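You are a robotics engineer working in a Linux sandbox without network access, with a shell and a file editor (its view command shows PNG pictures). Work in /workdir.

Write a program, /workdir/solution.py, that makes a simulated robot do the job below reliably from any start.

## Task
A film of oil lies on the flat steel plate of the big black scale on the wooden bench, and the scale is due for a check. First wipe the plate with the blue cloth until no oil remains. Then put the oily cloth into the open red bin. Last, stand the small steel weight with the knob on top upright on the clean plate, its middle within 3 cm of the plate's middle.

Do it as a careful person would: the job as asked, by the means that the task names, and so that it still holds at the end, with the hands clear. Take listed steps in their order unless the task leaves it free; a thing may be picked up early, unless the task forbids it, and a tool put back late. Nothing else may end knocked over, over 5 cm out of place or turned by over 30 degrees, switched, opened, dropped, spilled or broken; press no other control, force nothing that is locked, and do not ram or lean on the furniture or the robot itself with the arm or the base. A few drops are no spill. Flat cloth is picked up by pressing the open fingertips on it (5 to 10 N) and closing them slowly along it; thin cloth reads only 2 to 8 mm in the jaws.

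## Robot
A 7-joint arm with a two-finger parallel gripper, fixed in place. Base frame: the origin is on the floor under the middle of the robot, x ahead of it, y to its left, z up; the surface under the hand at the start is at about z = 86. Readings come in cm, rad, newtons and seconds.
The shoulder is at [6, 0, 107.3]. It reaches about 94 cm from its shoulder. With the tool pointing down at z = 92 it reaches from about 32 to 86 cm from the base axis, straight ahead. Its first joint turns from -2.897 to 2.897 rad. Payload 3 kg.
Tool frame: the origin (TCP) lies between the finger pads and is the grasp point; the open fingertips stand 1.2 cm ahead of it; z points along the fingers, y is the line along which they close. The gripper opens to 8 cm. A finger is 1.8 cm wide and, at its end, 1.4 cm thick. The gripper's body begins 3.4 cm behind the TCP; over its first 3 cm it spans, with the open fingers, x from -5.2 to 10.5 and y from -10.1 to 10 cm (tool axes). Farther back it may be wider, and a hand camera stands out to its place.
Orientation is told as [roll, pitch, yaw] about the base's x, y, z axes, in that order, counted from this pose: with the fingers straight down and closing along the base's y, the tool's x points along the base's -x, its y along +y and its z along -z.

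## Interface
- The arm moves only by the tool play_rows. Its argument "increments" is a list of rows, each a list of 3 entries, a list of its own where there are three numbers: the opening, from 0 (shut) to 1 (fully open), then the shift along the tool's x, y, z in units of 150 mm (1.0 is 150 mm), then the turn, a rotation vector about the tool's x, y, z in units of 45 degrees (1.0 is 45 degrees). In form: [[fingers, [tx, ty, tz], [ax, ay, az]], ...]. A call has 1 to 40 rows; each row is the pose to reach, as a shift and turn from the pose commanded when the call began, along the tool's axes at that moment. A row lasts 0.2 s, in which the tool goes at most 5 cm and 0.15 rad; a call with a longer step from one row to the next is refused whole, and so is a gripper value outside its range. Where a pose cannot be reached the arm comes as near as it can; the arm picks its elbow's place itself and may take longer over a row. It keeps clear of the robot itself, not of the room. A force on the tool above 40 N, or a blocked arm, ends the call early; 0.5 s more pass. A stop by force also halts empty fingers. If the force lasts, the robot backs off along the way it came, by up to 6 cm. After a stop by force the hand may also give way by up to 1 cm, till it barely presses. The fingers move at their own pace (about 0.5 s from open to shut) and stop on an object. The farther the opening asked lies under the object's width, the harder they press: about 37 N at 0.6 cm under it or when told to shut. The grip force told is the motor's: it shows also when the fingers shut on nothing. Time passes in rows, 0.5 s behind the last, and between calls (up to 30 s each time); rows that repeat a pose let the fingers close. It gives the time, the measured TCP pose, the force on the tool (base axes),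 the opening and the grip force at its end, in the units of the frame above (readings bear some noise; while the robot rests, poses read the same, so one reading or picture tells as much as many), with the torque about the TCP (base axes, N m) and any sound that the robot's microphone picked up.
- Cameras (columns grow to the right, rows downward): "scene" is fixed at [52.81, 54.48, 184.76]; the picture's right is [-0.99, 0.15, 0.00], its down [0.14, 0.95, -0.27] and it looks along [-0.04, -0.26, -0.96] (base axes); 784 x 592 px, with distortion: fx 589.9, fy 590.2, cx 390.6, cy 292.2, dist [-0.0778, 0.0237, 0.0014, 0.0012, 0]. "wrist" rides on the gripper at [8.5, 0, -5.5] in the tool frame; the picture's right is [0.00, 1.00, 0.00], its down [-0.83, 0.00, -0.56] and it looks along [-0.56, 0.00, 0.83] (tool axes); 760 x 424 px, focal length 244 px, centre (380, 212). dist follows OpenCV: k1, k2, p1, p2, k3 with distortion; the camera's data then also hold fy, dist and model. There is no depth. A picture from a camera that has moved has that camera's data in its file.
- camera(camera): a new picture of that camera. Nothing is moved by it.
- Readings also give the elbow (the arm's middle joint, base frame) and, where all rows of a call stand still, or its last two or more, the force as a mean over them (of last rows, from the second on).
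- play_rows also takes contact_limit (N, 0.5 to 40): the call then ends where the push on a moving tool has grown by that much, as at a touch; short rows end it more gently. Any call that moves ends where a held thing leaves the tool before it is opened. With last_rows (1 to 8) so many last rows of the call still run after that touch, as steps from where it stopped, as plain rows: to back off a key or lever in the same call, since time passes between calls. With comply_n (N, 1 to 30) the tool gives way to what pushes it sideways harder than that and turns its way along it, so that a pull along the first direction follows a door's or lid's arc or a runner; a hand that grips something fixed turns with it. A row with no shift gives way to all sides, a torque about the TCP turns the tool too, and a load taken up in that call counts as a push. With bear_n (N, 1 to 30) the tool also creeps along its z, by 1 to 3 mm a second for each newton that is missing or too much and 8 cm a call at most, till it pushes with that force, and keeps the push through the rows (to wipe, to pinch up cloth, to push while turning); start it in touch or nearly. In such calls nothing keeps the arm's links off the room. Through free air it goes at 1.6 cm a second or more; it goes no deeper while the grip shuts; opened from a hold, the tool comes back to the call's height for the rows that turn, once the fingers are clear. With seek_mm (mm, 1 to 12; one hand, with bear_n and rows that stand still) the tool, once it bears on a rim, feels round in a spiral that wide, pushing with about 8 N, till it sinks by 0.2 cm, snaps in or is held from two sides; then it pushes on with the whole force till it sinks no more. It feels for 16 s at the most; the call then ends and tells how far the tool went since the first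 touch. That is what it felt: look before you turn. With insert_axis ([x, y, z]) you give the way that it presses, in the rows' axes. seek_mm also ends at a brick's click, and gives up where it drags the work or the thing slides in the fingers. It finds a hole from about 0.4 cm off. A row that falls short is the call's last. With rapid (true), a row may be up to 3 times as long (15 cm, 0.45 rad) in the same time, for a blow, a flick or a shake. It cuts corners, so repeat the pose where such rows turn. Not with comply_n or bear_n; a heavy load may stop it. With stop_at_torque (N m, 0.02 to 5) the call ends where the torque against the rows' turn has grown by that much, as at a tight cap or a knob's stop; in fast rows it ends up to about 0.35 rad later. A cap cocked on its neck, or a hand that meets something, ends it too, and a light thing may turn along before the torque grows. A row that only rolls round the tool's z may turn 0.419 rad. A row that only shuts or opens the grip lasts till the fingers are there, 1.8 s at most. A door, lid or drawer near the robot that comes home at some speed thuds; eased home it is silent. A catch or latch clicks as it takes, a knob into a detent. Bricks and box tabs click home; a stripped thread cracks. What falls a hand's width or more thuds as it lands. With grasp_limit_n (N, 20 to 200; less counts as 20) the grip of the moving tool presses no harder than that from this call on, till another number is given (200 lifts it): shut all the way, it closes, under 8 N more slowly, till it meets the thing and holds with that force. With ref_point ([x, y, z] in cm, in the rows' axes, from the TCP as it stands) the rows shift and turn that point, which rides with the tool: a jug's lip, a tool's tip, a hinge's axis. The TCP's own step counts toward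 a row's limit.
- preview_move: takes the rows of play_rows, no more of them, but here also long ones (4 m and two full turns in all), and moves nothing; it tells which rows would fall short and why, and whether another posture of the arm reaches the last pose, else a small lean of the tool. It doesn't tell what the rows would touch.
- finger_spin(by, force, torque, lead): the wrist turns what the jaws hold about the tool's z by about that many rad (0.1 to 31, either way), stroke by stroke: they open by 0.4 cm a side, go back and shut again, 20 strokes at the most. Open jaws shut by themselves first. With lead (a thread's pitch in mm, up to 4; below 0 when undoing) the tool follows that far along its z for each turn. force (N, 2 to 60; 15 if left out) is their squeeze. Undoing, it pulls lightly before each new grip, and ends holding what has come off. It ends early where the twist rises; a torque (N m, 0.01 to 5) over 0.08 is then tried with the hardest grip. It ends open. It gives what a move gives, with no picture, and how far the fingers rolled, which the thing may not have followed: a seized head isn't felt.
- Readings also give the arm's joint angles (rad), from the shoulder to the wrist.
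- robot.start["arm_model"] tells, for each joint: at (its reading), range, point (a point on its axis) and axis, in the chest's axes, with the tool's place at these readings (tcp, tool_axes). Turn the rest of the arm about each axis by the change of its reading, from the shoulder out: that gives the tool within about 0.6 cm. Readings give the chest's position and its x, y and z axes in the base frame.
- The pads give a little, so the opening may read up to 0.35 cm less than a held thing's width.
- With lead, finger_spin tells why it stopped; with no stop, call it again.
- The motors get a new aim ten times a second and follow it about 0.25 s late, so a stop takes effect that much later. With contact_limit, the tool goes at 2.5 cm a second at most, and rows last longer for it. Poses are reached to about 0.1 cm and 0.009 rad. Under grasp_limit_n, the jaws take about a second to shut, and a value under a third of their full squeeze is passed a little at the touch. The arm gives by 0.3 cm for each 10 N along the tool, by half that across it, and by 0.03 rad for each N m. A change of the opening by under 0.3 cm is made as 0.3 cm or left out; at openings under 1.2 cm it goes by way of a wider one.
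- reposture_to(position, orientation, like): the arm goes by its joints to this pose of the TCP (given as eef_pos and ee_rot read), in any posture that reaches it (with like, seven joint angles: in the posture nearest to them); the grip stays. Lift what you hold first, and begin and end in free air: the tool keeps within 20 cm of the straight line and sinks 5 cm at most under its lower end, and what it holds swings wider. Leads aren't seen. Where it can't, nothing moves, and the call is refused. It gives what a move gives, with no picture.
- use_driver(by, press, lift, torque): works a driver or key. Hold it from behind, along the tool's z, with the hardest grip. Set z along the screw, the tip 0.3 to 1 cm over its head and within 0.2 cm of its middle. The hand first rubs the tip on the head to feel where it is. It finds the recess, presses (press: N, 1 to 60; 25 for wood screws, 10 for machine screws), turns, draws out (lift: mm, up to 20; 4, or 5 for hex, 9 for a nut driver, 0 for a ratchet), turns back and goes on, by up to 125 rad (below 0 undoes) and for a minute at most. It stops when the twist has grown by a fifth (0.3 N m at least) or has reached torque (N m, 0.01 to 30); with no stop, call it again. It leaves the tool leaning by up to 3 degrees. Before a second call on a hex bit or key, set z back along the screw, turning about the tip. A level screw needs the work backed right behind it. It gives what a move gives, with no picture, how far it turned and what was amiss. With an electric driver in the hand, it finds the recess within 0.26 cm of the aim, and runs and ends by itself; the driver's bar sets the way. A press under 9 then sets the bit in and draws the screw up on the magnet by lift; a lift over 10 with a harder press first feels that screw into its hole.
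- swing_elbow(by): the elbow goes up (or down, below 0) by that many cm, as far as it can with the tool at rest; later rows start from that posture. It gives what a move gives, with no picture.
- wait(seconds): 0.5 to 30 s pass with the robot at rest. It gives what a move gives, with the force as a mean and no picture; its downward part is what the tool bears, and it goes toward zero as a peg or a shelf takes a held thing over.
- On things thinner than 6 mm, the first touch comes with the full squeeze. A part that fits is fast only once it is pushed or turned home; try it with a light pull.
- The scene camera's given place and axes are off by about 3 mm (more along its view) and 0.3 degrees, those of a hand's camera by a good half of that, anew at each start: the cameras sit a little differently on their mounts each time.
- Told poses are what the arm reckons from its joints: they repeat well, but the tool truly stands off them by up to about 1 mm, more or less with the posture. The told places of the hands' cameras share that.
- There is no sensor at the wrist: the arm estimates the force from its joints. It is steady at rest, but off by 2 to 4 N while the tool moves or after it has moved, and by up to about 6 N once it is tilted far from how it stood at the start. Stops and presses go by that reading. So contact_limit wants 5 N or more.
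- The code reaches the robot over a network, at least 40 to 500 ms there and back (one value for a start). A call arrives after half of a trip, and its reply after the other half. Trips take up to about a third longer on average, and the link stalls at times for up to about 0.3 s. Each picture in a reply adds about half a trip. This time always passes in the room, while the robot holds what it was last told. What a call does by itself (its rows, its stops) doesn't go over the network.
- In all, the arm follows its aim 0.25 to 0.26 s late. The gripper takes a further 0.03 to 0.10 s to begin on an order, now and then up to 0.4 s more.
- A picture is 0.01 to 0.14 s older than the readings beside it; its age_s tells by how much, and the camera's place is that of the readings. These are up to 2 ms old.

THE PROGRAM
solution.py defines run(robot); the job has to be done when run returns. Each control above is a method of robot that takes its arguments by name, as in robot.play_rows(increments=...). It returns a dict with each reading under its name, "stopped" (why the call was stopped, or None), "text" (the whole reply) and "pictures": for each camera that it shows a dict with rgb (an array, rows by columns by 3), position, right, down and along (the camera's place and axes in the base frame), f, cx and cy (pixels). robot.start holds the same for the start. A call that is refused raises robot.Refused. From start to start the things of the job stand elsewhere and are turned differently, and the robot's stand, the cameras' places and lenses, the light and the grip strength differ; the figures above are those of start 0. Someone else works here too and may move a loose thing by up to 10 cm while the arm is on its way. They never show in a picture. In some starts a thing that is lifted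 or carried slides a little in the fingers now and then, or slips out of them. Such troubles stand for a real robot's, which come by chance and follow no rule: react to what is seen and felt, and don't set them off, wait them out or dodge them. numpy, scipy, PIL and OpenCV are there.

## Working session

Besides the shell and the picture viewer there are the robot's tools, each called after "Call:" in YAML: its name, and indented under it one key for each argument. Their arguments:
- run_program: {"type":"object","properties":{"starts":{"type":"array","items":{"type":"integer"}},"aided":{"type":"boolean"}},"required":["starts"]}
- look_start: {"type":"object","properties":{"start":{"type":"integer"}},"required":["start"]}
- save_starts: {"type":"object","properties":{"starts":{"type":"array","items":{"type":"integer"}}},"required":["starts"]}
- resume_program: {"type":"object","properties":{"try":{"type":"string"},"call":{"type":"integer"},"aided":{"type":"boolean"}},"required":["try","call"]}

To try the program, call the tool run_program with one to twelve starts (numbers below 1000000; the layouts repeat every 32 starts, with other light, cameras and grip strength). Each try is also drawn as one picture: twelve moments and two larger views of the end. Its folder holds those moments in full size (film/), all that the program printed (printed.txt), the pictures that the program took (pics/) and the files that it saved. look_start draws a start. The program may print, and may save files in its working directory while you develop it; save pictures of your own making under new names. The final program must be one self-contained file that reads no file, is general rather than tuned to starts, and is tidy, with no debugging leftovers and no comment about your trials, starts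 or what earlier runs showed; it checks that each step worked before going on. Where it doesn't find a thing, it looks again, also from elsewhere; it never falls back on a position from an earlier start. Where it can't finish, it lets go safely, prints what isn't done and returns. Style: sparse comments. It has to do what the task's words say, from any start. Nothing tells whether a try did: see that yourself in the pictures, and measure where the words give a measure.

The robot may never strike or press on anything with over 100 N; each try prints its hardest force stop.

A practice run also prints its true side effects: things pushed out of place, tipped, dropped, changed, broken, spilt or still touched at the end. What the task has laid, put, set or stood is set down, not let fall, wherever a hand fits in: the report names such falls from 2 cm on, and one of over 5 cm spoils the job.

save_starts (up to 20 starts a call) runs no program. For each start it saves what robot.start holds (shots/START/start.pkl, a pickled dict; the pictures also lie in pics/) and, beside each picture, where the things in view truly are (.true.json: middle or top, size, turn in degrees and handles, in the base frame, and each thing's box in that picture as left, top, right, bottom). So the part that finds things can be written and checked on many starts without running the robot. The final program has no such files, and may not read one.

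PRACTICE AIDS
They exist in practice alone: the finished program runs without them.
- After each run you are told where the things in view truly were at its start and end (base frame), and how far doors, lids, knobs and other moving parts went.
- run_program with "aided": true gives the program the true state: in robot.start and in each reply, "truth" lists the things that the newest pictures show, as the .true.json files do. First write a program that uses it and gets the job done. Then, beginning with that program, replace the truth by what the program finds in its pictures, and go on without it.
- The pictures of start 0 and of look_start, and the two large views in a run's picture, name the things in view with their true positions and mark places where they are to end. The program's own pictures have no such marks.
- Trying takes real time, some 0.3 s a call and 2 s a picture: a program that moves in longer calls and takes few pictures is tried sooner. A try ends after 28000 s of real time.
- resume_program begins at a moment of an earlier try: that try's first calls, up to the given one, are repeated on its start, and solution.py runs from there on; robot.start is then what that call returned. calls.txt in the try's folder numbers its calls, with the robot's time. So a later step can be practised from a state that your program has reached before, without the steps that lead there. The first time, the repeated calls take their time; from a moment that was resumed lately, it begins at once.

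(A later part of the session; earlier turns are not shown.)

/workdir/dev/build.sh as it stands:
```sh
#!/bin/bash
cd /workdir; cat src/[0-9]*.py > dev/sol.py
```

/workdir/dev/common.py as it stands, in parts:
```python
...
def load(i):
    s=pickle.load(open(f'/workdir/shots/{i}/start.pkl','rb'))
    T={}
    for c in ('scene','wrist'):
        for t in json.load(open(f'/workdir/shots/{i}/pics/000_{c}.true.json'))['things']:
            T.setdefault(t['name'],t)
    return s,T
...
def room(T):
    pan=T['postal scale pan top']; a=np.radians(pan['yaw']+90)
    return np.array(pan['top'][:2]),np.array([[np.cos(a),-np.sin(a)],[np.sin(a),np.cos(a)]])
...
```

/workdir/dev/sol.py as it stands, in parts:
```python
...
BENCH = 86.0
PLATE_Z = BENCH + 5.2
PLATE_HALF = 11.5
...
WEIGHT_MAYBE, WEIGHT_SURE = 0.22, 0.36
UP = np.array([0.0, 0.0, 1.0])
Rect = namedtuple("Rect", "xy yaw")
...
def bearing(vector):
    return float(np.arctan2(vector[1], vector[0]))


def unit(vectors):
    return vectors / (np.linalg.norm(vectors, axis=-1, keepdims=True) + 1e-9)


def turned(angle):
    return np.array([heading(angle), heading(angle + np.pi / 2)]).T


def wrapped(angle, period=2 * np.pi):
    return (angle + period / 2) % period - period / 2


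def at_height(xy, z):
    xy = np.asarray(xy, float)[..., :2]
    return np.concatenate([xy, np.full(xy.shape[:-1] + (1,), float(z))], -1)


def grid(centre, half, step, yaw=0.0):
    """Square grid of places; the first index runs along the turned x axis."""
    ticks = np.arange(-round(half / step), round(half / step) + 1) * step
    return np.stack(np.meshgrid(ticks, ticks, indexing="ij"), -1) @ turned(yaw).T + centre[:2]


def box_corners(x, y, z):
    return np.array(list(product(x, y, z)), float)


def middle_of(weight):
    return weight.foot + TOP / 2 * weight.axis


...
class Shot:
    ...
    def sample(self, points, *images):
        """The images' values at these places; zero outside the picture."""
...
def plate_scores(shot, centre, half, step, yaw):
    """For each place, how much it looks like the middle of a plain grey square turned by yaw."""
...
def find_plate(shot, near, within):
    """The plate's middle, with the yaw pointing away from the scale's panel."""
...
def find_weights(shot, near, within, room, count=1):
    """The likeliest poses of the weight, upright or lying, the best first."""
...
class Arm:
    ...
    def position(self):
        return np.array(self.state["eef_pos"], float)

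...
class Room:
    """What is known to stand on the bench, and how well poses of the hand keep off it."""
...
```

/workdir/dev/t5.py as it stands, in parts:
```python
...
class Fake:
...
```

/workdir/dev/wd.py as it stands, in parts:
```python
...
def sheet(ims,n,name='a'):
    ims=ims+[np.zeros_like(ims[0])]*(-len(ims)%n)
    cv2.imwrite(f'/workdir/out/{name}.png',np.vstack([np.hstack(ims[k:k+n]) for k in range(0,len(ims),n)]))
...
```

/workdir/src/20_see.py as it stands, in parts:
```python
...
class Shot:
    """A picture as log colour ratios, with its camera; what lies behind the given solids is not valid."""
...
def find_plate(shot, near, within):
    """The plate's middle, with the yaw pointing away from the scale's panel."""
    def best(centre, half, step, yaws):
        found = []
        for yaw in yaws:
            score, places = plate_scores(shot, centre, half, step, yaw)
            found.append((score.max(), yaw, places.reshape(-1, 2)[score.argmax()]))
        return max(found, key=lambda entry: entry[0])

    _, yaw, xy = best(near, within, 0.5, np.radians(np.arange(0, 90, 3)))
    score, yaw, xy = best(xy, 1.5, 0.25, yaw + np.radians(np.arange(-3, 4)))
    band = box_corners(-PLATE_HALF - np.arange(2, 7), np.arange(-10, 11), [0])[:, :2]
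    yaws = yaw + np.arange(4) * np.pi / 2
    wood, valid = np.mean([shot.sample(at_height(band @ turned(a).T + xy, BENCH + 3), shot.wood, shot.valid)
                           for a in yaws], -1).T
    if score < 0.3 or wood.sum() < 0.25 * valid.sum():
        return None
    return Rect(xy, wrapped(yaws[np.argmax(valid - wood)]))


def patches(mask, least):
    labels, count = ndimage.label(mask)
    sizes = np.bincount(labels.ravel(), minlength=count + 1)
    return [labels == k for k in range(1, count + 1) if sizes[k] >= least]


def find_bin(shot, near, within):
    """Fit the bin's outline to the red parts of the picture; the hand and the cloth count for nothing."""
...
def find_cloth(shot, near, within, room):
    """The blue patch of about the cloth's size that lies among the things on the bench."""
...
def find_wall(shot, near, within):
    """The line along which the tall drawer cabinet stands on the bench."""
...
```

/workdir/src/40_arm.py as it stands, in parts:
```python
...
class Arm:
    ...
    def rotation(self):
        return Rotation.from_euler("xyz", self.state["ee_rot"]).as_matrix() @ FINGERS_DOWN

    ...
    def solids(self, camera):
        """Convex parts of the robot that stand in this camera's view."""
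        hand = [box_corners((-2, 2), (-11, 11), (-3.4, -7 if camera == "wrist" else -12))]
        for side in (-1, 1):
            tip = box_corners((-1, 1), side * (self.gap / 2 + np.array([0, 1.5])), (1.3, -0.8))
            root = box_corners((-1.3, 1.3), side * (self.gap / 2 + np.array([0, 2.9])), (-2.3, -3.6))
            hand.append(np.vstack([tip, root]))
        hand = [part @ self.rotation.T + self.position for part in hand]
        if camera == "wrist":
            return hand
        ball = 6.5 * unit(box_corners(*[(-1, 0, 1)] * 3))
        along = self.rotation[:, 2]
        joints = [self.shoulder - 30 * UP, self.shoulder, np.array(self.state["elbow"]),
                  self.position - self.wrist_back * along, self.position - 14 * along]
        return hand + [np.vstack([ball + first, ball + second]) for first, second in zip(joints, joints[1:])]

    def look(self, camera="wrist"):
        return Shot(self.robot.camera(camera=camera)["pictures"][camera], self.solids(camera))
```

```bash
cd /workdir; cat src/70_job.py src/99_dbg.py; cat dev/t5.py dev/wd.py dev/common.py
```

```text
# ---------------------------------------------------------------- the job

class Job:
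    def __init__(self, robot):
        self.robot = robot
        self.arm = Arm(robot)
        self.room = Room(self.arm)
        self.overview = Shot(robot.start["pictures"]["scene"])
        self.cloth_xy = None

    def on_plate(self, x, y, z=PLATE_Z):
        plate = self.room.plate
        return at_height(plate.xy + turned(plate.yaw) @ [x, y], z)

    def over_plate(self, x, y, z):
        place = self.on_plate(x, y, z)
        return pose_of(place, self.arm.within_roll(self.room.plate.yaw, place))

    def go(self, goal, **options):
        stopped = self.arm.follow(self.room.route(goal, max(self.arm.gap, 3.0)), **options)
        if stopped:
            raise Hindered(stopped)

    def rise(self):
        self.arm.follow([raised(self.arm.pose, max(CARRY_Z, self.arm.position[2]))], step=2.0)

    def first_reachable(self, poses):
        return next((pose for pose in poses if self.arm.reaches([pose])), None)

    def touch_down(self, pose, limit):
        """Lower the hand toward the pose until it bears; a stop high above it has to repeat itself."""
        for _ in range(4):
            before = self.arm.position[2]
            stopped = self.arm.follow([shifted(pose, -1.5 * UP)], step=0.35, contact_limit=limit)
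            if not stopped or "left the tool" in stopped:
                return False
            if self.arm.position[2] < pose[2] + 0.4 or before - self.arm.position[2] < 0.35:
                return True
        return False

    # ------------------------------------------------------------ looking

    def survey(self):
        arm, room = self.arm, self.room
        for _ in range(4):
            room.plate = find_plate(self.overview, arm.shoulder, 80)
            if room.plate:
                break
            pose = arm.pose
            pose[:2], pose[3] = turned(-0.45) @ (pose[:2] - arm.shoulder[:2]) + arm.shoulder[:2], pose[3] - 0.45
            arm.swing_to(pose)
            self.overview = arm.look("scene")
        else:
            raise Failed("the scale was not found")
        room.bin = find_bin(self.overview, room.plate.xy, 50)
        room.wall = find_wall(self.overview, room.plate.xy, 60)
        cloth = find_cloth(self.overview, room.plate.xy, 45, room)
        self.cloth_xy = cloth and cloth.xy
        arm.swing_to(self.over_plate(-2, 0, BENCH + 26))
        self.update_wall(self.look(), room.plate.xy)
        room.weight = next(iter(self.weights_from_above(self.overview, WEIGHT_SURE)), None)

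    def weights_from_above(self, shot, least):
        return [weight for weight in find_weights(shot, self.on_plate(12, 14), 34, self.room, 3) if weight.score > least]

    def look(self):
        """A picture from the hand's camera; where it shows the plate, that is measured anew."""
        shot, old = self.arm.look(), self.room.plate
        plate = find_plate(shot, old.xy, 12)
        if plate:
            self.room.plate = Rect(plate.xy, old.yaw + wrapped(plate.yaw - old.yaw, np.pi / 2))
        return shot

    def update_wall(self, shot, near):
        wall, old = find_wall(shot, near, 45), self.room.wall
        if wall and (old is None or old.normal @ wall.normal > 0.99 and abs((wall.xy - old.xy) @ old.normal) < 3):
            self.room.wall = wall

    def look_from_above(self):
        self.go(self.over_plate(0, -8, BENCH + 24))
        self.overview = self.arm.look("scene")
        return self.overview

    def look_at(self, place, distance, turn):
        room = self.room
        target = at_height(place, room.ground(place[:2]) + 2)
        known = room.wall
        # Where the cabinet has not been seen, it may stand right behind the target.
        room.wall = known or Wall(target[:2] + 3 * heading(room.plate.yaw), -heading(room.plate.yaw))
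        try:
            pose = self.first_reachable(view_poses(room, target, distance, turn))
            if pose is None:
                return None
            self.go(pose)
        finally:
            room.wall = known
        shot = self.look()
        self.update_wall(shot, place)
        return shot

    def search(self, hint, from_above, close_up, distance):
        """Look with the hand's camera at the hint, then where the scene camera suggests, then all over.

        close_up(shot, place) gives the thing, its place and whether it is sure, or nothing.
        """
        def places():
            if hint is not None:
                yield hint
            yield from from_above(self.look_from_above())
            for x, y in ((24, 22), (24, 0), (20, 40), (4, 28), (0, 0), (4, -22)):
                yield self.on_plate(x, y)

        self.arm.opening = 1.0
        for turn in (0.0, 0.8):
            for place in places():
                was_sure = False
                for _ in range(2):
                    shot = self.look_at(place, distance, turn)
                    found = shot and close_up(shot, place)
                    if not found:
                        break
                    thing, seen_at, sure = found
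                    if (sure or was_sure) and np.linalg.norm(seen_at[:2] - place[:2]) < 5:
                        return thing, shot
                    place, was_sure = seen_at, sure
        return None, None

    # ------------------------------------------------------------ the cloth

    def find_cloth(self):
        def from_above(shot):
            cloth = find_cloth(shot, self.room.plate.xy, 45, self.room)
            return [cloth.xy] if cloth else []

        def close_up(shot, place):
            cloth = find_cloth(shot, place, 14, self.room)
            return cloth and (cloth, cloth.xy, True)

        cloth, shot = self.search(self.cloth_xy, from_above, close_up, 30)
        if cloth is None:
            raise Failed("the cloth was not found")
        self.cloth_xy = cloth.xy
        return cloth, shot

    def holds_cloth(self):
        return 0.12 < self.arm.gap < 2.5 and self.arm.opening == 0

    def take_cloth(self):
        if self.holds_cloth():
            return
        arm, room = self.arm, self.room
        cloth, shot = self.find_cloth()
        room.map_clutter(cloth.xy, [self.overview, shot], lambda view: view.blue)
        pose, gap = next((entry for entry in pinch_poses(room, cloth) if arm.reaches(entry[:1])), (None, None))
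        if pose is None:
            raise Hindered("the cloth cannot be reached")
        arm.opening = gap / 8
        self.go(shifted(pose, 10 * UP))
        near = self.look()
        blue, valid = near.sample(np.c_[cloth.places, room.ground(cloth.places)], near.blue, near.valid)
        if blue.sum() < 0.8 * valid.sum():
            raise Hindered("the cloth is not where it was seen")
        arm.follow([shifted(pose, 3 * UP)], step=2.0)
        self.touch_down(pose, 6)
        arm.set_fingers(*[gap] * 4, bear_n=7)
        arm.set_fingers(*np.linspace(gap, 0, 14), 0, 0, bear_n=7)
        arm.follow([raised(arm.pose, max(CARRY_Z, pose[2] + 16))], step=2.5)
        if not self.holds_cloth():
            raise Hindered("the cloth did not stay in the fingers")

    def with_cloth(self, action, *arguments):
        """Do a step of the cloth's work; after a mishap, rise and begin that step again."""
        for _ in range(7):
            try:
                return action(*arguments)
            except Hindered as trouble:
                print("Trying again:", trouble)
                self.cloth_xy = self.arm.position[:2]
                self.rise()
        raise Failed("the cloth could not be handled")

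    def oil_left(self):
        """Oily places on the plate, as seen past the hanging cloth from both sides."""
        shots = []
        for side in (19, -19):
            self.go(self.over_plate(-2, side, CARRY_Z + 3))
            shots.append(self.look())
        return find_oil(shots, self.room.plate)

    def wipe_along(self, path):
        arm = self.arm
        self.take_cloth()
        self.go(self.over_plate(*path[0], CARRY_Z))
        self.go(self.over_plate(*path[0], PLATE_Z + 4.5))
        if not self.touch_down(self.over_plate(*path[0], PLATE_Z + 1.8), 6):
            raise Hindered("the cloth did not meet the plate")
        stopped = arm.follow([self.over_plate(*xy, arm.position[2]) for xy in path[1:]], step=1.8, bear_n=7)
        if stopped or not self.holds_cloth():
            raise Hindered(stopped or "the cloth slipped out")
        self.go(raised(arm.pose, CARRY_Z))

    def wipe_plate(self):
        self.with_cloth(self.take_cloth)
        oil = self.with_cloth(self.oil_left)
        for _ in range(4):
            for path in wiping_paths(self.room.plate, oil):
                self.with_cloth(self.wipe_along, path)
            oil = self.with_cloth(self.oil_left)
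            if oil is not None and not len(oil):
                return
        raise Failed("the plate does not look clean")

    def see_bin(self):
        """Find the bin with the hand's camera from between it and the scale, else with the scene camera."""
        arm, room = self.arm, self.room
        for attempt in range(4):
            if room.bin is None or attempt:
                room.bin = find_bin(self.look_from_above(), room.plate.xy, 50) or room.bin
            place = room.bin.xy if room.bin else self.on_plate(-12, 30 * (-1) ** attempt)[:2]
            way = bearing(place - room.plate.xy)
            yaw = arm.facing(place) + wrapped(way + np.pi / 2 - arm.facing(place), np.pi)
            self.go(pose_of(at_height(place - 16 * heading(way) + 3 * heading(yaw), CARRY_Z + 4), yaw))
            shot = self.look()
            found = find_bin(shot, place, 16)
            room.bin = found or room.bin
            if room.bin and (attempt > 1 or found and np.linalg.norm(found.xy - place) < 4):
                return shot
        raise Failed("the bin was not found")

    def lay_cloth(self):
        arm = self.arm
        self.see_bin()
        pose = self.first_reachable(drop_poses(self.room))
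        if pose is None:
            raise Failed("the bin cannot be reached")
        beside = np.r_[arm.position[:2], CARRY_Z, pose[3:]]
        stopped = (arm.follow([beside, raised(pose, CARRY_Z)], step=2.0)
                   or arm.follow([raised(pose, BIN_Z + 6)], step=1.5))
        if not stopped:
            arm.follow([pose], step=0.6, contact_limit=10)
            arm.set_fingers(1.4, 2.8, 2.8, 2.8)
        arm.follow([raised(arm.pose, max(arm.position[2], BIN_Z + 10)), beside], step=2.0)
        if stopped:
            raise Hindered(stopped)

    def cloth_is_in_bin(self):
        if self.holds_cloth():
            return False
        self.arm.opening = 1.0
        inside, outside = cloth_at_bin(self.see_bin(), self.room.bin)
        return inside > 10 and outside < 0.2 * inside

    def bin_cloth(self):
        for _ in range(4):
            if self.cloth_is_in_bin():
                return
            self.take_cloth()
            self.lay_cloth()
            self.cloth_xy = self.room.bin.xy
        raise Failed("the cloth does not lie in the bin")

    # ------------------------------------------------------------ the weight

    def find_weight(self, hint):
        def from_above(shot):
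            return [middle_of(weight) for weight in self.weights_from_above(shot, WEIGHT_MAYBE)]

        def close_up(shot, place):
            for weight in find_weights(shot, place, 14, self.room):
                if weight.score > WEIGHT_MAYBE:
                    # It shows faintly against the steel, but nothing else lies there.
                    on_steel = rect_distance(middle_of(weight), self.room.plate, PLATE_HALF) < -3
                    return weight, middle_of(weight), weight.score > WEIGHT_SURE or on_steel
            return None

        weight, shot = self.search(hint, from_above, close_up, 21)
        if weight is None:
            raise Failed("the weight was not found")
        return weight, shot

    def plan_for(self, weight, shot):
        room = self.room
        cover = middle_of(weight) + box_corners((-3, 3), (-3, 3), (-2, 3))
        room.map_clutter(weight.foot, [self.overview, shot],
                         lambda view: view.fill(np.zeros(view.wood.shape, np.uint8), cover) > 0)
        plans = list(standing_plans(room, weight))
        if weight.axis[2] < 0.5:
            plans += laying_plans(room, weight)
        for plan in sorted(plans, key=lambda entry: entry.cost):
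            if plan.cost < UNSAFE + 10 and self.arm.reaches([drawn_back(plan.grip, 7), plan.grip, plan.put]):
                return plan
        raise Hindered("the weight cannot be reached")

    def take_weight(self, weight, shot, plan):
        arm = self.arm
        arm.opening = plan.gap / 8
        self.go(drawn_back(plan.grip, 7))
        near = arm.look()
        if track_weight([near], weight, self.room).score < WEIGHT_MAYBE:
            raise Hindered("the weight is not where it was seen")
        change = middle_of(track_weight([shot, near], weight, self.room)) - middle_of(weight)
        if np.linalg.norm(change) > 0.8:
            raise Hindered("the weight has moved")
        grip = shifted(plan.grip, change)
        arm.follow([drawn_back(grip, 4)], step=1.5)
        arm.follow([grip], step=0.6, contact_limit=8)
        if np.linalg.norm(arm.position - grip[:3]) < 0.6:
            arm.set_fingers(plan.width + 0.7, 0, 0)
            if arm.gap > 2.2:
                return
        arm.set_fingers(plan.gap, plan.gap)
        arm.follow([drawn_back(grip, 7)], step=1.5)
        raise Hindered("the fingers missed the weight")

    def put_weight(self, plan):
        arm = self.arm
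        self.room.weight = None
        # High enough to clear the plate even if the weight slides down to its knob.
        over = raised(plan.put, PLATE_Z + TOP + 2.5)
        clear = drawn_back(arm.pose, 3)
        stopped = (arm.follow([clear, raised(clear, over[2])], step=1.5)
                   or arm.follow(self.room.route(over, arm.gap), step=2.5))
        if arm.gap < 0.8:
            raise Hindered("the weight slipped out")
        if stopped:
            self.go(over, step=1.5)
        if not self.touch_down(plan.put, 5):
            raise Hindered("the weight did not meet the plate")
        arm.set_fingers(min(arm.gap + 0.7, 8), plan.gap, plan.gap)
        arm.follow([drawn_back(arm.pose, 8)], step=2.0)

    def stand_weight(self):
        arm, room = self.arm, self.room
        self.overview = arm.look("scene")
        hint = room.weight and middle_of(room.weight)
        for _ in range(10):
            try:
                weight, shot = self.find_weight(hint)
                room.weight, hint = weight, middle_of(weight)
                if weight.axis[2] > 0.5 and np.linalg.norm(weight.foot[:2] - room.plate.xy) < 1.8:
                    return
                plan = self.plan_for(weight, shot)
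                self.take_weight(weight, shot, plan)
                hint = None
                self.put_weight(plan)
                hint = self.on_plate(0, 0)
            except Hindered as trouble:
                print("Trying again:", trouble)
                if hint is None:
                    hint = arm.position
                    self.let_go()
                    self.robot.wait(seconds=2)
        raise Failed("the weight does not stand on the plate")

    def let_go(self):
        """Lower whatever is held onto what lies below it, open the fingers and rise."""
        arm = self.arm
        if arm.opening == 0 and arm.gap > 0.12:
            self.touch_down(raised(arm.pose, BENCH + 2.5), 6)
            arm.set_fingers(*[min(arm.gap + 2.5, 8)] * 3)
        self.rise()


def run(robot):
    job = Job(robot)
    steps = [("finding the scale", job.survey), ("wiping the plate", job.wipe_plate),
             ("putting the cloth into the bin", lambda: job.with_cloth(job.bin_cloth)),
             ("standing the weight on the plate", job.stand_weight)]
    for k, (_, step) in enumerate(steps):
        try:
            step()
        except (Failed, Hindered, robot.Refused) as trouble:
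            print(f"Stopped: {trouble}. Not done: {'; '.join(name for name, _ in steps[k:])}.")
            job.let_go()
            return
    print("The plate is wiped, the cloth is in the bin and the weight stands on the plate.")

DBG=[]
import pickle
LOG=[]; VERB=[True]
def trace(arm,options):
    s=arm.state; LOG.append(dict(kind='move',t=s['time_s'],q=s['joint angles'],p=s['eef_pos'],rot=s['ee_rot'],gap=s['finger_gap'],F=s['force'],grip=s['gripper_force'],opt=options,stop=s['stopped']))
    with open('trace.txt','a') as f: print(len(LOG),s['time_s'],np.round(arm.pose,2).tolist(),'F',s['force'],'gap',s['finger_gap'],s['gripper_force'],'q',s['joint angles'],options or '',s['stopped'] or '',file=f)
def note(*a):
    with open('trace.txt','a') as f: print('#',*a,file=f)
TRUTH={}
def _look(self,camera='wrist'):
    r=self.robot.camera(camera=camera); tr=r.get('truth') or []
    tr=tr['things'] if isinstance(tr,dict) else tr
    if tr and not any(t['name']=='check weight' for t in tr): TRUTH.pop('check weight',None)
    TRUTH.update({t['name']:t for t in tr})
    hand=(self.position,self.rotation,self.gap) if camera=='wrist' else None
    LOG.append(dict(kind='pic',pic=r['pictures'][camera],hand=hand,solids=self.solids(camera),truth=dict(TRUTH)))
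    note('pic',camera,sum(e['kind']=='pic' for e in LOG)-1)
    return Shot(r['pictures'][camera],self.solids(camera))
Arm.look=_look
def _wrap(cls,name,fmt):
    f=getattr(cls,name)
    def g(*a,**k):
        r=f(*a,**k); note(name,fmt(r)); return r
    setattr(cls,name,g)
_r=lambda v:np.round(v,2).tolist()
def _gwrap(name,fmt):
    f=globals()[name]
    def g(*a,**k):
        r=f(*a,**k); note(name,fmt(r)); return r
    globals()[name]=g
_w=lambda w:(_r(middle_of(w)),_r(w.axis),round(w.score,2))
_tw=lambda:[TRUTH.get('check weight',{}).get(k) for k in('centre','tilt')]
if __name__!='sol':
    _gwrap('find_weights',lambda r:([_w(w) for w in r],_tw()))
    _gwrap('track_weight',lambda r:(_w(r),_tw()))
_wrap(Job,'plan_for',lambda p:(_r(p.cost),_r(p.grip),_r(p.put),p.width))
if __name__!='sol':
    _gwrap('find_plate',lambda r:r and (_r(r.xy),_r(r.yaw)))
    _gwrap('find_bin',lambda r:r and (_r(r.xy),_r(r.yaw)))
    _gwrap('find_wall',lambda r:r and (_r(r.xy),_r(r.normal)))
    _gwrap('find_cloth',lambda r:r and (_r(r.xy),len(r.places)*.16))
    _gwrap('cloth_at_bin',_r)
    _gwrap('find_oil',lambda r:r if r is None else (len(r)/64,_r(r.mean(0)) if len(r) else ''))
_run=run
def run(robot):
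    try: _run(robot)
    finally: pickle.dump(LOG,open('log.pkl','wb'))
from wd import *
class Fake:
    def __init__(s,st): s.start=st
ids=sorted(int(p.split('/')[-1]) for p in glob.glob('/workdir/shots/*'))
if __name__=='__main__':
  ims=[]
  for i in (237,35,44,1001,1002,1003,1004,1005,1006,1007,1008,1009):
    s,T=load(i); arm=Arm(Fake(s)); sc=Shot(s['pictures']['scene'],arm.solids('scene'))
    im=sc.camera['rgb'][...,::-1].copy(); im[~sc.valid]=im[~sc.valid]*[1,.6,1]
    ims.append(cv2.resize(im,None,fx=.5,fy=.5,interpolation=cv2.INTER_AREA))
  sheet(ims,4)
from common import *
from sol import *
from scipy.spatial.transform import Rotation as Rot
def starts(cam):
    ids=sorted(int(p.split('/')[-1]) for p in glob.glob('/workdir/shots/*'))
    for i in ids:
        s,T=load(i)
        hand=(np.array(s['eef_pos']),Rot.from_euler('xyz',s['ee_rot']).as_matrix()@np.diag([-1,1,-1.]),s['finger_gap'])
        yield f's{i}',s['pictures'][cam],(hand if cam=='wrist' else None),T
def logs(pat='0*'):
    for f in sorted(glob.glob(f'/workdir/runs/{pat}/log.pkl')):
        L=pickle.load(open(f,'rb'))
        if not isinstance(L[0],dict): continue
        for k,e in enumerate(x for x in L if x['kind']=='pic'):
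            if e.get('truth'): yield f.split('/')[-2].replace('start','')+f'.{k}',e['pic'],e['hand'],e['truth']
def crop(sh,c,half=6,size=160):
    u=sh.pixels(c); s=sh.camera['f']/((c-sh.position)@sh.axes[2])*half
    k=size/2/s; M=np.array([[k,0,size/2-k*u[0]],[0,k,size/2-k*u[1]]])
    return cv2.warpAffine(sh.camera['rgb'],M,(size,size),flags=cv2.INTER_CUBIC)[...,::-1].copy(),M
def sheet(ims,n,name='a'):
    ims=ims+[np.zeros_like(ims[0])]*(-len(ims)%n)
    cv2.imwrite(f'/workdir/out/{name}.png',np.vstack([np.hstack(ims[k:k+n]) for k in range(0,len(ims),n)]))
def draw(im,M,sh,foot,axis,col=(0,255,0)):
    view=unit(sh.position-foot-2.5*axis); a=unit(np.cross(axis,view)); F=np.array([axis,a,np.cross(a,axis)])
    for s in STROKES:
        p=sh.pixels(foot+s.mean(0)@F); p=M@np.r_[p,1]; cv2.circle(im,tuple(int(v) for v in p),1,col,-1)
def mkroom(T):
    o,R=room(T); r=Room(None); r.plate=Rect(o,bearing(R[:,0])); r.wall=Wall(o+R@[36,20],-R[:,0])
    if 'reject bin' in T: b=T['reject bin']; r.bin=Rect(np.array(b['centre'][:2]),np.radians(b['yaw']))
    return r
def judge(src,within,ims,verbose=False):
    import time
    for n,pic,hand,T in src:
        if 'check weight' not in T: continue
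        sh=Shot(pic,hand); t=T['check weight']; w=np.array(t['centre']); r=mkroom(T)
        if sh.sample(w[None],sh.valid)[0]<.5 or np.linalg.norm(sh.position-w)<11 or n in SKIP or hand and np.linalg.norm(sh.position-w)>32: continue
        t0=time.time()
        F=find_weights(sh,w[:2]+[2,-3],within if hand else 30,r,3)
        ok=[f for f in F if np.linalg.norm(middle_of(f)-w)<(1.0 if hand else 1.6) and (f.axis[2]>.5)==(t['tilt']<45)]
        bad=[f for f in F if not any(f is g for g in ok)]
        a=ok[0].score if ok else 0; b=bad[0].score if bad else 0
        im,M=crop(sh,w,6,150)
        if F and (not ok or b>a or t['tilt']>45): draw(im,M,sh,F[0].foot,F[0].axis,(0,255,0) if a>b else (0,0,255))
        cv2.putText(im,f'{n} {a:.2f} {b:.2f}',(2,12),0,.38,(0,255,255),1); ims.append(im)
        if verbose or a<b+.1:
            v=WeightView(sh,w,r); pr=lambda f:(np.round(np.ravel(v.parts(f.foot[None],f.axis[None])).astype(float),2).tolist(),'up' if f.axis[2]>.5 else 'lie',np.round(middle_of(f)-w,1).tolist())
            print(n,'W' if hand else 'S',round(a,2),round(b,2),ok and pr(ok[0]),bad and pr(bad[0]),round(time.time()-t0,1))
        yield n,a,b

SKIP={f'009_18.{k}' for k in range(19,40)}|{f'009_28.{k}' for k in range(12,40)}|{'008_14.5','008_30.5','008_9.5'}
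import pickle,json,numpy as np,cv2,glob
def load(i):
    s=pickle.load(open(f'/workdir/shots/{i}/start.pkl','rb'))
    T={}
    for c in ('scene','wrist'):
        for t in json.load(open(f'/workdir/shots/{i}/pics/000_{c}.true.json'))['things']:
            T.setdefault(t['name'],t)
    return s,T
def loadpic(path):
    p=json.load(open(path.replace('.png','.json')))
    for k in ('position','right','down','along','dist'):
        if k in p: p[k]=np.array(p[k],float)
    p['rgb']=np.ascontiguousarray(cv2.imread(path)[...,::-1])
    return p
def project(p,X):
    d=np.asarray(X,float)-p['position']
    z=d@p['along']; z=np.where(z>1e-3,z,np.nan)
    x=d@p['right']/z; y=d@p['down']/z
    if 'dist' in p:
        k1,k2,p1,p2,k3=p['dist']; r=x*x+y*y
        g=1+k1*r+k2*r*r+k3*r**3
        x,y=x*g+2*p1*x*y+p2*(r+2*x*x), y*g+p1*(r+2*y*y)+2*p2*x*y
    return np.stack([p['f']*x+p['cx'],p.get('fy',p['f'])*y+p['cy']],-1)
def room(T):
    pan=T['postal scale pan top']; a=np.radians(pan['yaw']+90)
    return np.array(pan['top'][:2]),np.array([[np.cos(a),-np.sin(a)],[np.sin(a),np.cos(a)]])
def ortho(p,o,R,xr,yr,z,res):
    xs=np.arange(xr[0],xr[1],res); ys=np.arange(yr[1],yr[0],-res)
    X,Y=np.meshgrid(xs,ys)
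    P=np.stack([X,Y],-1)@R.T+o
    uv=np.nan_to_num(project(p,np.dstack([P,np.full(X.shape,z)])),nan=-9).astype(np.float32)
    return cv2.remap(p['rgb'],uv[...,0],uv[...,1],cv2.INTER_CUBIC)
```

```bash
cd /workdir; python - <<'E'
import re
p='src/40_arm.py'; s=open(p).read()
old=s[s.index("        ball = 6.5 * unit"):s.index("    def look(self, camera=\"wrist\")")]
new='''        along, elbow = self.rotation[:, 2], np.array(self.state["elbow"])
        wrist = self.position - self.wrist_back * along
        bulge = (elbow + 2 * wrist) / 3 + 6 * unit(np.cross(elbow - self.shoulder, wrist - elbow))
        links = [(self.shoulder - 30 * UP, self.shoulder), (self.shoulder, elbow), (elbow, bulge, wrist),
                 (wrist, self.position - 14 * along)]
        ball = 7 * unit(box_corners(*[(-1, 0, 1)] * 3))
        return hand + [np.vstack([ball + joint for joint in link]) for link in links]

'''
s=s.replace(old,new); open(p,'w').write(s)
p='src/70_job.py'; s=open(p).read()
s=s.replace('Shot(robot.start["pictures"]["scene"])','Shot(robot.start["pictures"]["scene"], self.arm.solids("scene"))')
open(p,'w').write(s)
E
bash dev/build.sh; cd dev; python t5.py
```

```text
(no output)
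```

View /workdir/out/a.png

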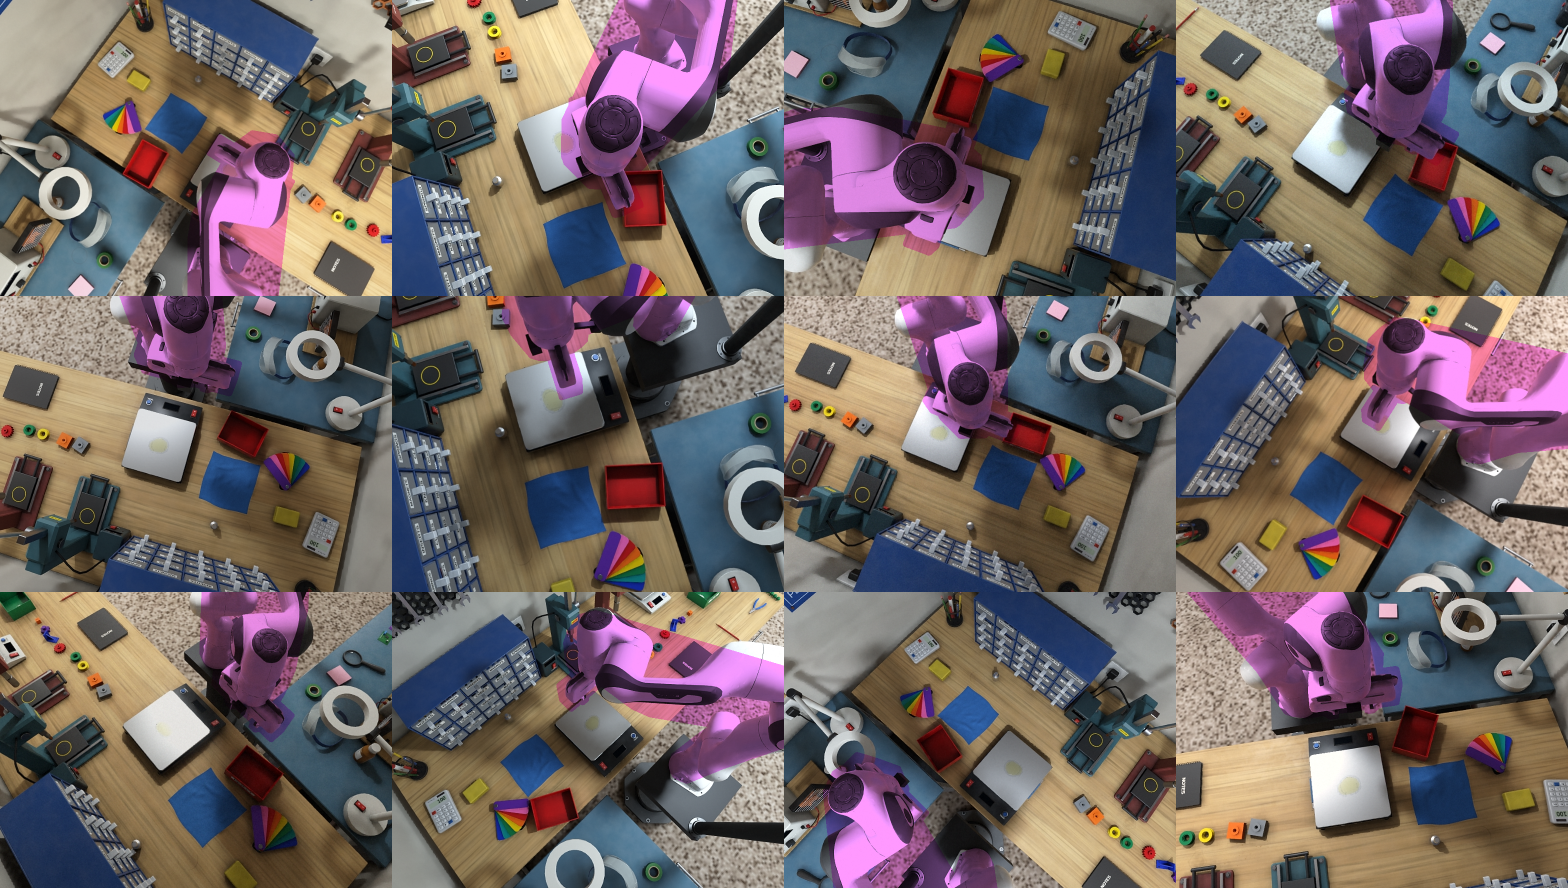

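```bash
cd /workdir/dev; cat > t6.py <<'E'
from t5 import *
ims=[]
for i in (237,1005,1007,35):
    s,T=load(i); arm=Arm(Fake(s)); sc=Shot(s['pictures']['scene'],arm.solids('scene'))
    im=sc.camera['rgb'][...,::-1].copy()
    cs,_=cv2.findContours((~sc.valid).astype(np.uint8),cv2.RETR_LIST,cv2.CHAIN_APPROX_NONE); cv2.drawContours(im,cs,-1,(0,255,0),2)
    ims.append(cv2.resize(im,None,fx=.7,fy=.7,interpolation=cv2.INTER_AREA))
sheet(ims,2)
E
python t6.py
```

```text
(no output)
```

View /workdir/out/a.png

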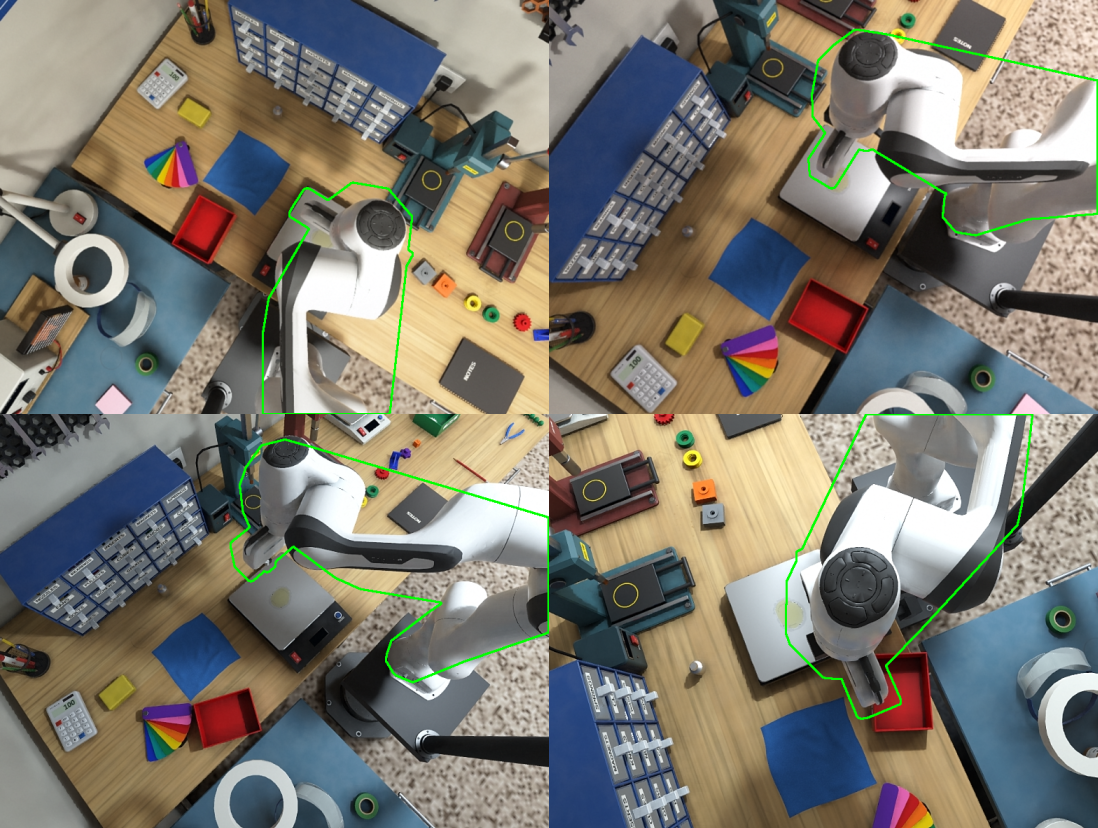

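```bash
cd /workdir; sed -i 's|bulge = (elbow + 2 \* wrist) / 3 + 6 \* unit|bulge = 0.2 * elbow + 0.8 * wrist + 7 * unit|' src/40_arm.py; bash dev/build.sh; cd dev; cat > t7.py <<'E'
from t5 import *
from multiprocessing import Pool
import sol
def one(i):
    s,T=load(i); arm=Arm(Fake(s)); o,R=room(T); out=[i]
    for cam in ('scene','wrist'):
        sh=Shot(s['pictures'][cam],arm.solids(cam))
        p=find_plate(sh,arm.shoulder,80)
        vis=sh.sample(at_height(grid(o,11.5,1,bearing(R[:,0])),PLATE_Z),sh.valid).mean()
        if p is None: out.append((vis,None)); continue
        sc=plate_scores(sh,p.xy,0.25,0.25,p.yaw)[0].max()
        v2=sh.sample(at_height(grid(p.xy,11.5,1,p.yaw),PLATE_Z),sh.valid).mean()
        out.append((vis,(np.linalg.norm(p.xy-o),np.degrees(wrapped(p.yaw-bearing(R[:,0]))),sc,v2)))
    out.append((arm.position[:2]-o)@R); out.append(arm.position[2]); out.append((arm.shoulder[:2]-o)@R); out.append(np.degrees(bearing(R[:,0])))
    return out
if __name__=='__main__':
    res=Pool(8).map(one,ids); pickle.dump(res,open('/workdir/out/t7.pkl','wb'))
E
nproc; time python t7.py; python - <<'E'
import pickle,numpy as np
res=pickle.load(open('/workdir/out/t7.pkl','rb'))
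f=lambda e:(round(float(e[0]),2),e[1] and np.round(e[1],2).tolist())
for k,n in((1,'scene'),(2,'wrist')):
    good=[r for r in res if r[k][1] and r[k][1][0]<2.5 and abs(r[k][1][1])<6]
    print(n,len(res),'good',len(good),'none',sum(r[k][1] is None for r in res),'min score',min(r[k][1][2] for r in good), 'max err',max(r[k][1][0] for r in good))
    for r in res:
        if r not in [] and not any(r is g for g in good) and (r[k][1] or k==1): print('  ',r[0],f(r[k]),'other',f(r[3-k]))
H=np.array([np.r_[r[3],r[4],r[5],r[6]] for r in res]); print(H.min(0).round(1),H.max(0).round(1)); print(np.unique(H[:,-1].round()))
E
```

```text
2
scene 180 good 166 none 12 min score 0.31736374 max err 1.4875819305167701
   33 (0.82, [0.39, -180.0, 0.32, 0.83]) other (1.0, [0.36, 0.0, 0.78, 1.0])
   35 (0.5, None) other (1.0, [0.1, 0.0, 0.78, 1.0])
   44 (0.39, None) other (1.0, [0.14, 0.0, 0.78, 1.0])
   58 (0.66, None) other (1.0, [0.26, -0.0, 0.78, 1.0])
   237 (0.1, None) other (0.96, [0.68, 0.0, 0.48, 0.96])
   1004 (0.66, None) other (1.0, [0.43, 0.0, 0.78, 1.0])
   1005 (0.64, None) other (1.0, [0.08, 0.0, 0.75, 1.0])
   1032 (0.56, None) other (1.0, [0.28, 0.0, 0.79, 1.0])
   1033 (0.75, None) other (1.0, [0.1, 0.0, 0.76, 1.0])
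   1078 (0.97, [0.29, -90.0, 0.62, 0.98]) other (1.0, [0.47, 0.0, 0.78, 1.0])
   1079 (0.68, None) other (1.0, [0.1, 0.0, 0.78, 1.0])
   1083 (0.47, None) other (1.0, [0.61, 0.0, 0.78, 1.0])
   1085 (0.4, None) other (1.0, [0.42, 0.0, 0.78, 1.0])
   1097 (0.43, None) other (0.88, [0.63, 90.0, 0.39, 0.88])
wrist 180 good 133 none 28 min score 0.30153137 max err 1.3432229931630078
   0 (1.0, [0.08, -90.0, 0.78, 1.0]) other (0.97, [0.29, 0.0, 0.66, 0.97])
   18 (0.98, [0.16, -91.0, 0.73, 0.98]) other (1.0, [0.09, 0.0, 0.77, 1.0])
   22 (1.0, [0.14, -90.0, 0.78, 1.0]) other (0.85, [0.14, 0.0, 0.54, 0.85])
   38 (1.0, [0.29, -90.0, 0.77, 1.0]) other (0.73, [0.11, 1.0, 0.39, 0.73])
   52 (1.0, [0.51, -90.0, 0.76, 1.0]) other (0.94, [0.69, 0.0, 0.69, 0.95])
   53 (0.96, [0.27, -90.0, 0.77, 0.96]) other (0.9, [0.49, 0.0, 0.57, 0.91])
   55 (1.0, [0.29, -90.0, 0.77, 1.0]) other (0.96, [1.13, 1.0, 0.67, 0.97])
   56 (0.84, [0.52, -90.0, 0.35, 0.84]) other (0.97, [0.42, -1.0, 0.7, 0.98])
   66 (0.92, [0.27, -90.0, 0.42, 0.92]) other (1.0, [0.51, 0.0, 0.76, 1.0])
   1007 (0.92, [0.08, -90.0, 0.44, 0.92]) other (0.92, [0.26, 0.0, 0.47, 0.91])
   1013 (0.82, [0.48, -90.0, 0.36, 0.86]) other (1.0, [0.1, 1.0, 0.71, 1.0])
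   1021 (0.92, [0.16, -180.0, 0.43, 0.92]) other (0.69, [0.48, 0.0, 0.34, 0.69])
   1056 (1.0, [0.15, -90.0, 0.81, 1.0]) other (1.0, [1.0, 0.0, 0.77, 1.0])
   1064 (0.8, [0.91, -180.0, 0.32, 0.84]) other (1.0, [0.42, 0.0, 0.79, 1.0])
   1067 (0.96, [0.43, -90.0, 0.44, 0.92]) other (0.96, [0.51, 0.0, 0.67, 0.97])
   1070 (0.96, [0.16, -90.0, 0.78, 0.96]) other (1.0, [0.6, 0.0, 0.64, 1.0])
   1086 (0.76, [0.49, -90.0, 0.32, 0.8]) other (1.0, [0.87, 0.0, 0.75, 1.0])
   1091 (0.96, [0.28, -90.0, 0.77, 0.96]) other (0.92, [0.28, 0.0, 0.62, 0.93])
   1097 (0.88, [0.63, 90.0, 0.39, 0.88]) other (0.43, None)
[-46.5 -32.8 112.7 -45.6 -26.  -90. ] [  8.2  31.7 123.5 -35.6 -10.    0. ]
[-90. -45.   0.]
real	1m20.196s
user	2m12.187s
sys	0m25.806s
```

```bash
cd /workdir; python - <<'E'
p='src/20_see.py'; s=open(p).read()
old=s[s.index("    band = box_corners(-PLATE_HALF - np.arange(2, 7)"):s.index("def patches(mask, least):")]
new='''    band = box_corners(-PLATE_HALF - np.arange(2, 7), np.arange(-10, 11), [0])[:, :2]
    yaws = yaw + np.arange(4) * np.pi / 2
    wood, coloured, valid = np.mean([shot.sample(at_height(band @ turned(a).T + xy, BENCH + 3),
                                                 shot.wood, shot.red | shot.blue, shot.valid) for a in yaws], -1).T
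    if score < 0.3 or wood.sum() < 0.25 * valid.sum():
        return None
    # The panel is black, and more likely to face the robot than not.
    panel = valid - 2 * (wood + coloured) + 0.5 * np.cos(yaws - bearing(xy))
    return Rect(xy, wrapped(yaws[panel.argmax()]))


'''
s=s.replace(old,new); open(p,'w').write(s)
E
bash dev/build.sh; cd dev; time python t7.py; python - <<'E'
import pickle,numpy as np
res=pickle.load(open('/workdir/out/t7.pkl','rb'))
f=lambda e:(round(float(e[0]),2),e[1] and np.round(e[1],2).tolist())
for k,n in((1,'scene'),(2,'wrist')):
    good=[r for r in res if r[k][1] and r[k][1][0]<2.5 and abs(r[k][1][1])<6]
    print(n,len(res),'good',len(good),'none',sum(r[k][1] is None for r in res),'min score',min(r[k][1][2] for r in good), 'max err',max(r[k][1][0] for r in good))
    for r in res:
        if not any(r is g for g in good) and (r[k][1]): print('  ',r[0],f(r[k]),'other',f(r[3-k]))
print([r[0] for r in res if r[1][1] is None and r[2][1] is None])
print([ (r[0],np.round(r[3],0).tolist(),r[4]) for r in res if r[1][0]<0.75])
E
```

```text
scene 180 good 168 none 12 min score 0.31703886 max err 1.4875819305167701
wrist 180 good 152 none 28 min score 0.30153137 max err 1.3432229931630078
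[]
[(23, [-8.0, -3.0], np.float64(120.42)), (35, [-5.0, 14.0], np.float64(118.44)), (38, [-1.0, -2.0], np.float64(120.63)), (41, [-0.0, 10.0], np.float64(122.6)), (44, [-2.0, 2.0], np.float64(121.13)), (58, [-3.0, -13.0], np.float64(112.75)), (121, [-9.0, 12.0], np.float64(117.2)), (237, [1.0, -1.0], np.float64(114.71)), (1004, [-3.0, 13.0], np.float64(117.86)), (1005, [0.0, -2.0], np.float64(118.56)), (1021, [2.0, 2.0], np.float64(113.07)), (1032, [-2.0, 2.0], np.float64(115.86)), (1033, [-4.0, 5.0], np.float64(115.09)), (1079, [-6.0, 6.0], np.float64(113.3)), (1083, [-9.0, 17.0], np.float64(115.42)), (1085, [-8.0, -0.0], np.float64(115.69)), (1097, [3.0, 12.0], np.float64(117.58))]
real	1m23.415s
user	2m14.943s
sys	0m28.942s
```

```bash
cd /workdir/dev; cat > t8.py <<'E'
from t5 import *
from multiprocessing import Pool
def one(i):
    s,T=load(i); arm=Arm(Fake(s)); o,R=room(T); r=Room(arm); r.plate=Rect(o,bearing(R[:,0]))
    sh=Shot(s['pictures']['scene'],arm.solids('scene'))
    r.bin=b=find_bin(sh,o,50); r.wall=w=find_wall(sh,o,60); c=find_cloth(sh,o,45,r)
    W=[x for x in find_weights(sh,o+R@[12,14],34,r,3) if x.score>WEIGHT_MAYBE]
    tb=T.get('reject bin'); tc=next((t for n,t in T.items() if 'cloth' in n),None); tw=T.get('check weight')
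    g=lambda t:np.array(t.get('centre',t.get('top'))[:2])
    return dict(i=i,bin=b and tb and (float(np.linalg.norm(b.xy-g(tb))),float(np.degrees(wrapped(b.yaw-np.radians(tb['yaw']),np.pi)))),hasbin=b is not None,
      wall=w and (float((w.xy-o)@R[:,0]),float(np.degrees(wrapped(bearing(-w.normal)-r.plate.yaw)))),
      cloth=c and tc and float(np.linalg.norm(c.xy-g(tc))),
      W=[(round(x.score,2),tw and round(float(np.linalg.norm(middle_of(x)[:2]-g(tw))),1)) for x in W])
if __name__=='__main__':
    res=Pool(2).map(one,ids); pickle.dump(res,open('/workdir/out/t8.pkl','wb'))
    print('bin none',[r['i'] for r in res if not r['hasbin']]); print('bin bad',[(r['i'],np.round(r['bin'],1).tolist()) for r in res if r['bin'] and (r['bin'][0]>1.5 or abs(r['bin'][1])>8)])
    print('wall none',[r['i'] for r in res if not r['wall']]); print('wall bad',[(r['i'],np.round(r['wall'],1).tolist()) for r in res if r['wall'] and (abs(r['wall'][0]-36)>1.5 or abs(r['wall'][1])>3)])
    print('cloth none',[r['i'] for r in res if r['cloth'] is None]); print('cloth bad',[(r['i'],round(r['cloth'],1)) for r in res if r['cloth'] and r['cloth']>2.5])
    print('w none',[r['i'] for r in res if not r['W']]); print('w bad',[(r['i'],r['W']) for r in res if r['W'] and (r['W'][0][1] is None or r['W'][0][1]>2)])
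E
time timeout 570 python t8.py
```

```text
real	9m30.010s
user	0m0.520s
sys	0m0.070s
```

```bash
cd /workdir/dev; pkill -f t8.py; python - <<'E'
import time
from t8 import *
for i in (0,237,35):
    t=time.time(); print(one(i),time.time()-t)
E
```

```text
{'i': 0, 'bin': (0.1673426039597476, -0.7538045873953293), 'hasbin': True, 'wall': (36.25530403366141, -0.12833223378457218), 'cloth': 0.4588072766217645, 'W': [(0.53, 0.4)]} 6.373711824417114
{'i': 237, 'bin': (0.21751336955616188, -0.2366229433188932), 'hasbin': True, 'wall': None, 'cloth': 0.25467753181133296, 'W': [(0.64, 0.3)]} 7.15188193321228
{'i': 35, 'bin': (0.32662982770780646, -0.24364449027114785), 'hasbin': True, 'wall': (35.980580633122024, 0.34815701287948436), 'cloth': 0.519994071219634, 'W': [(0.58, 0.5)]} 5.392910003662109
```

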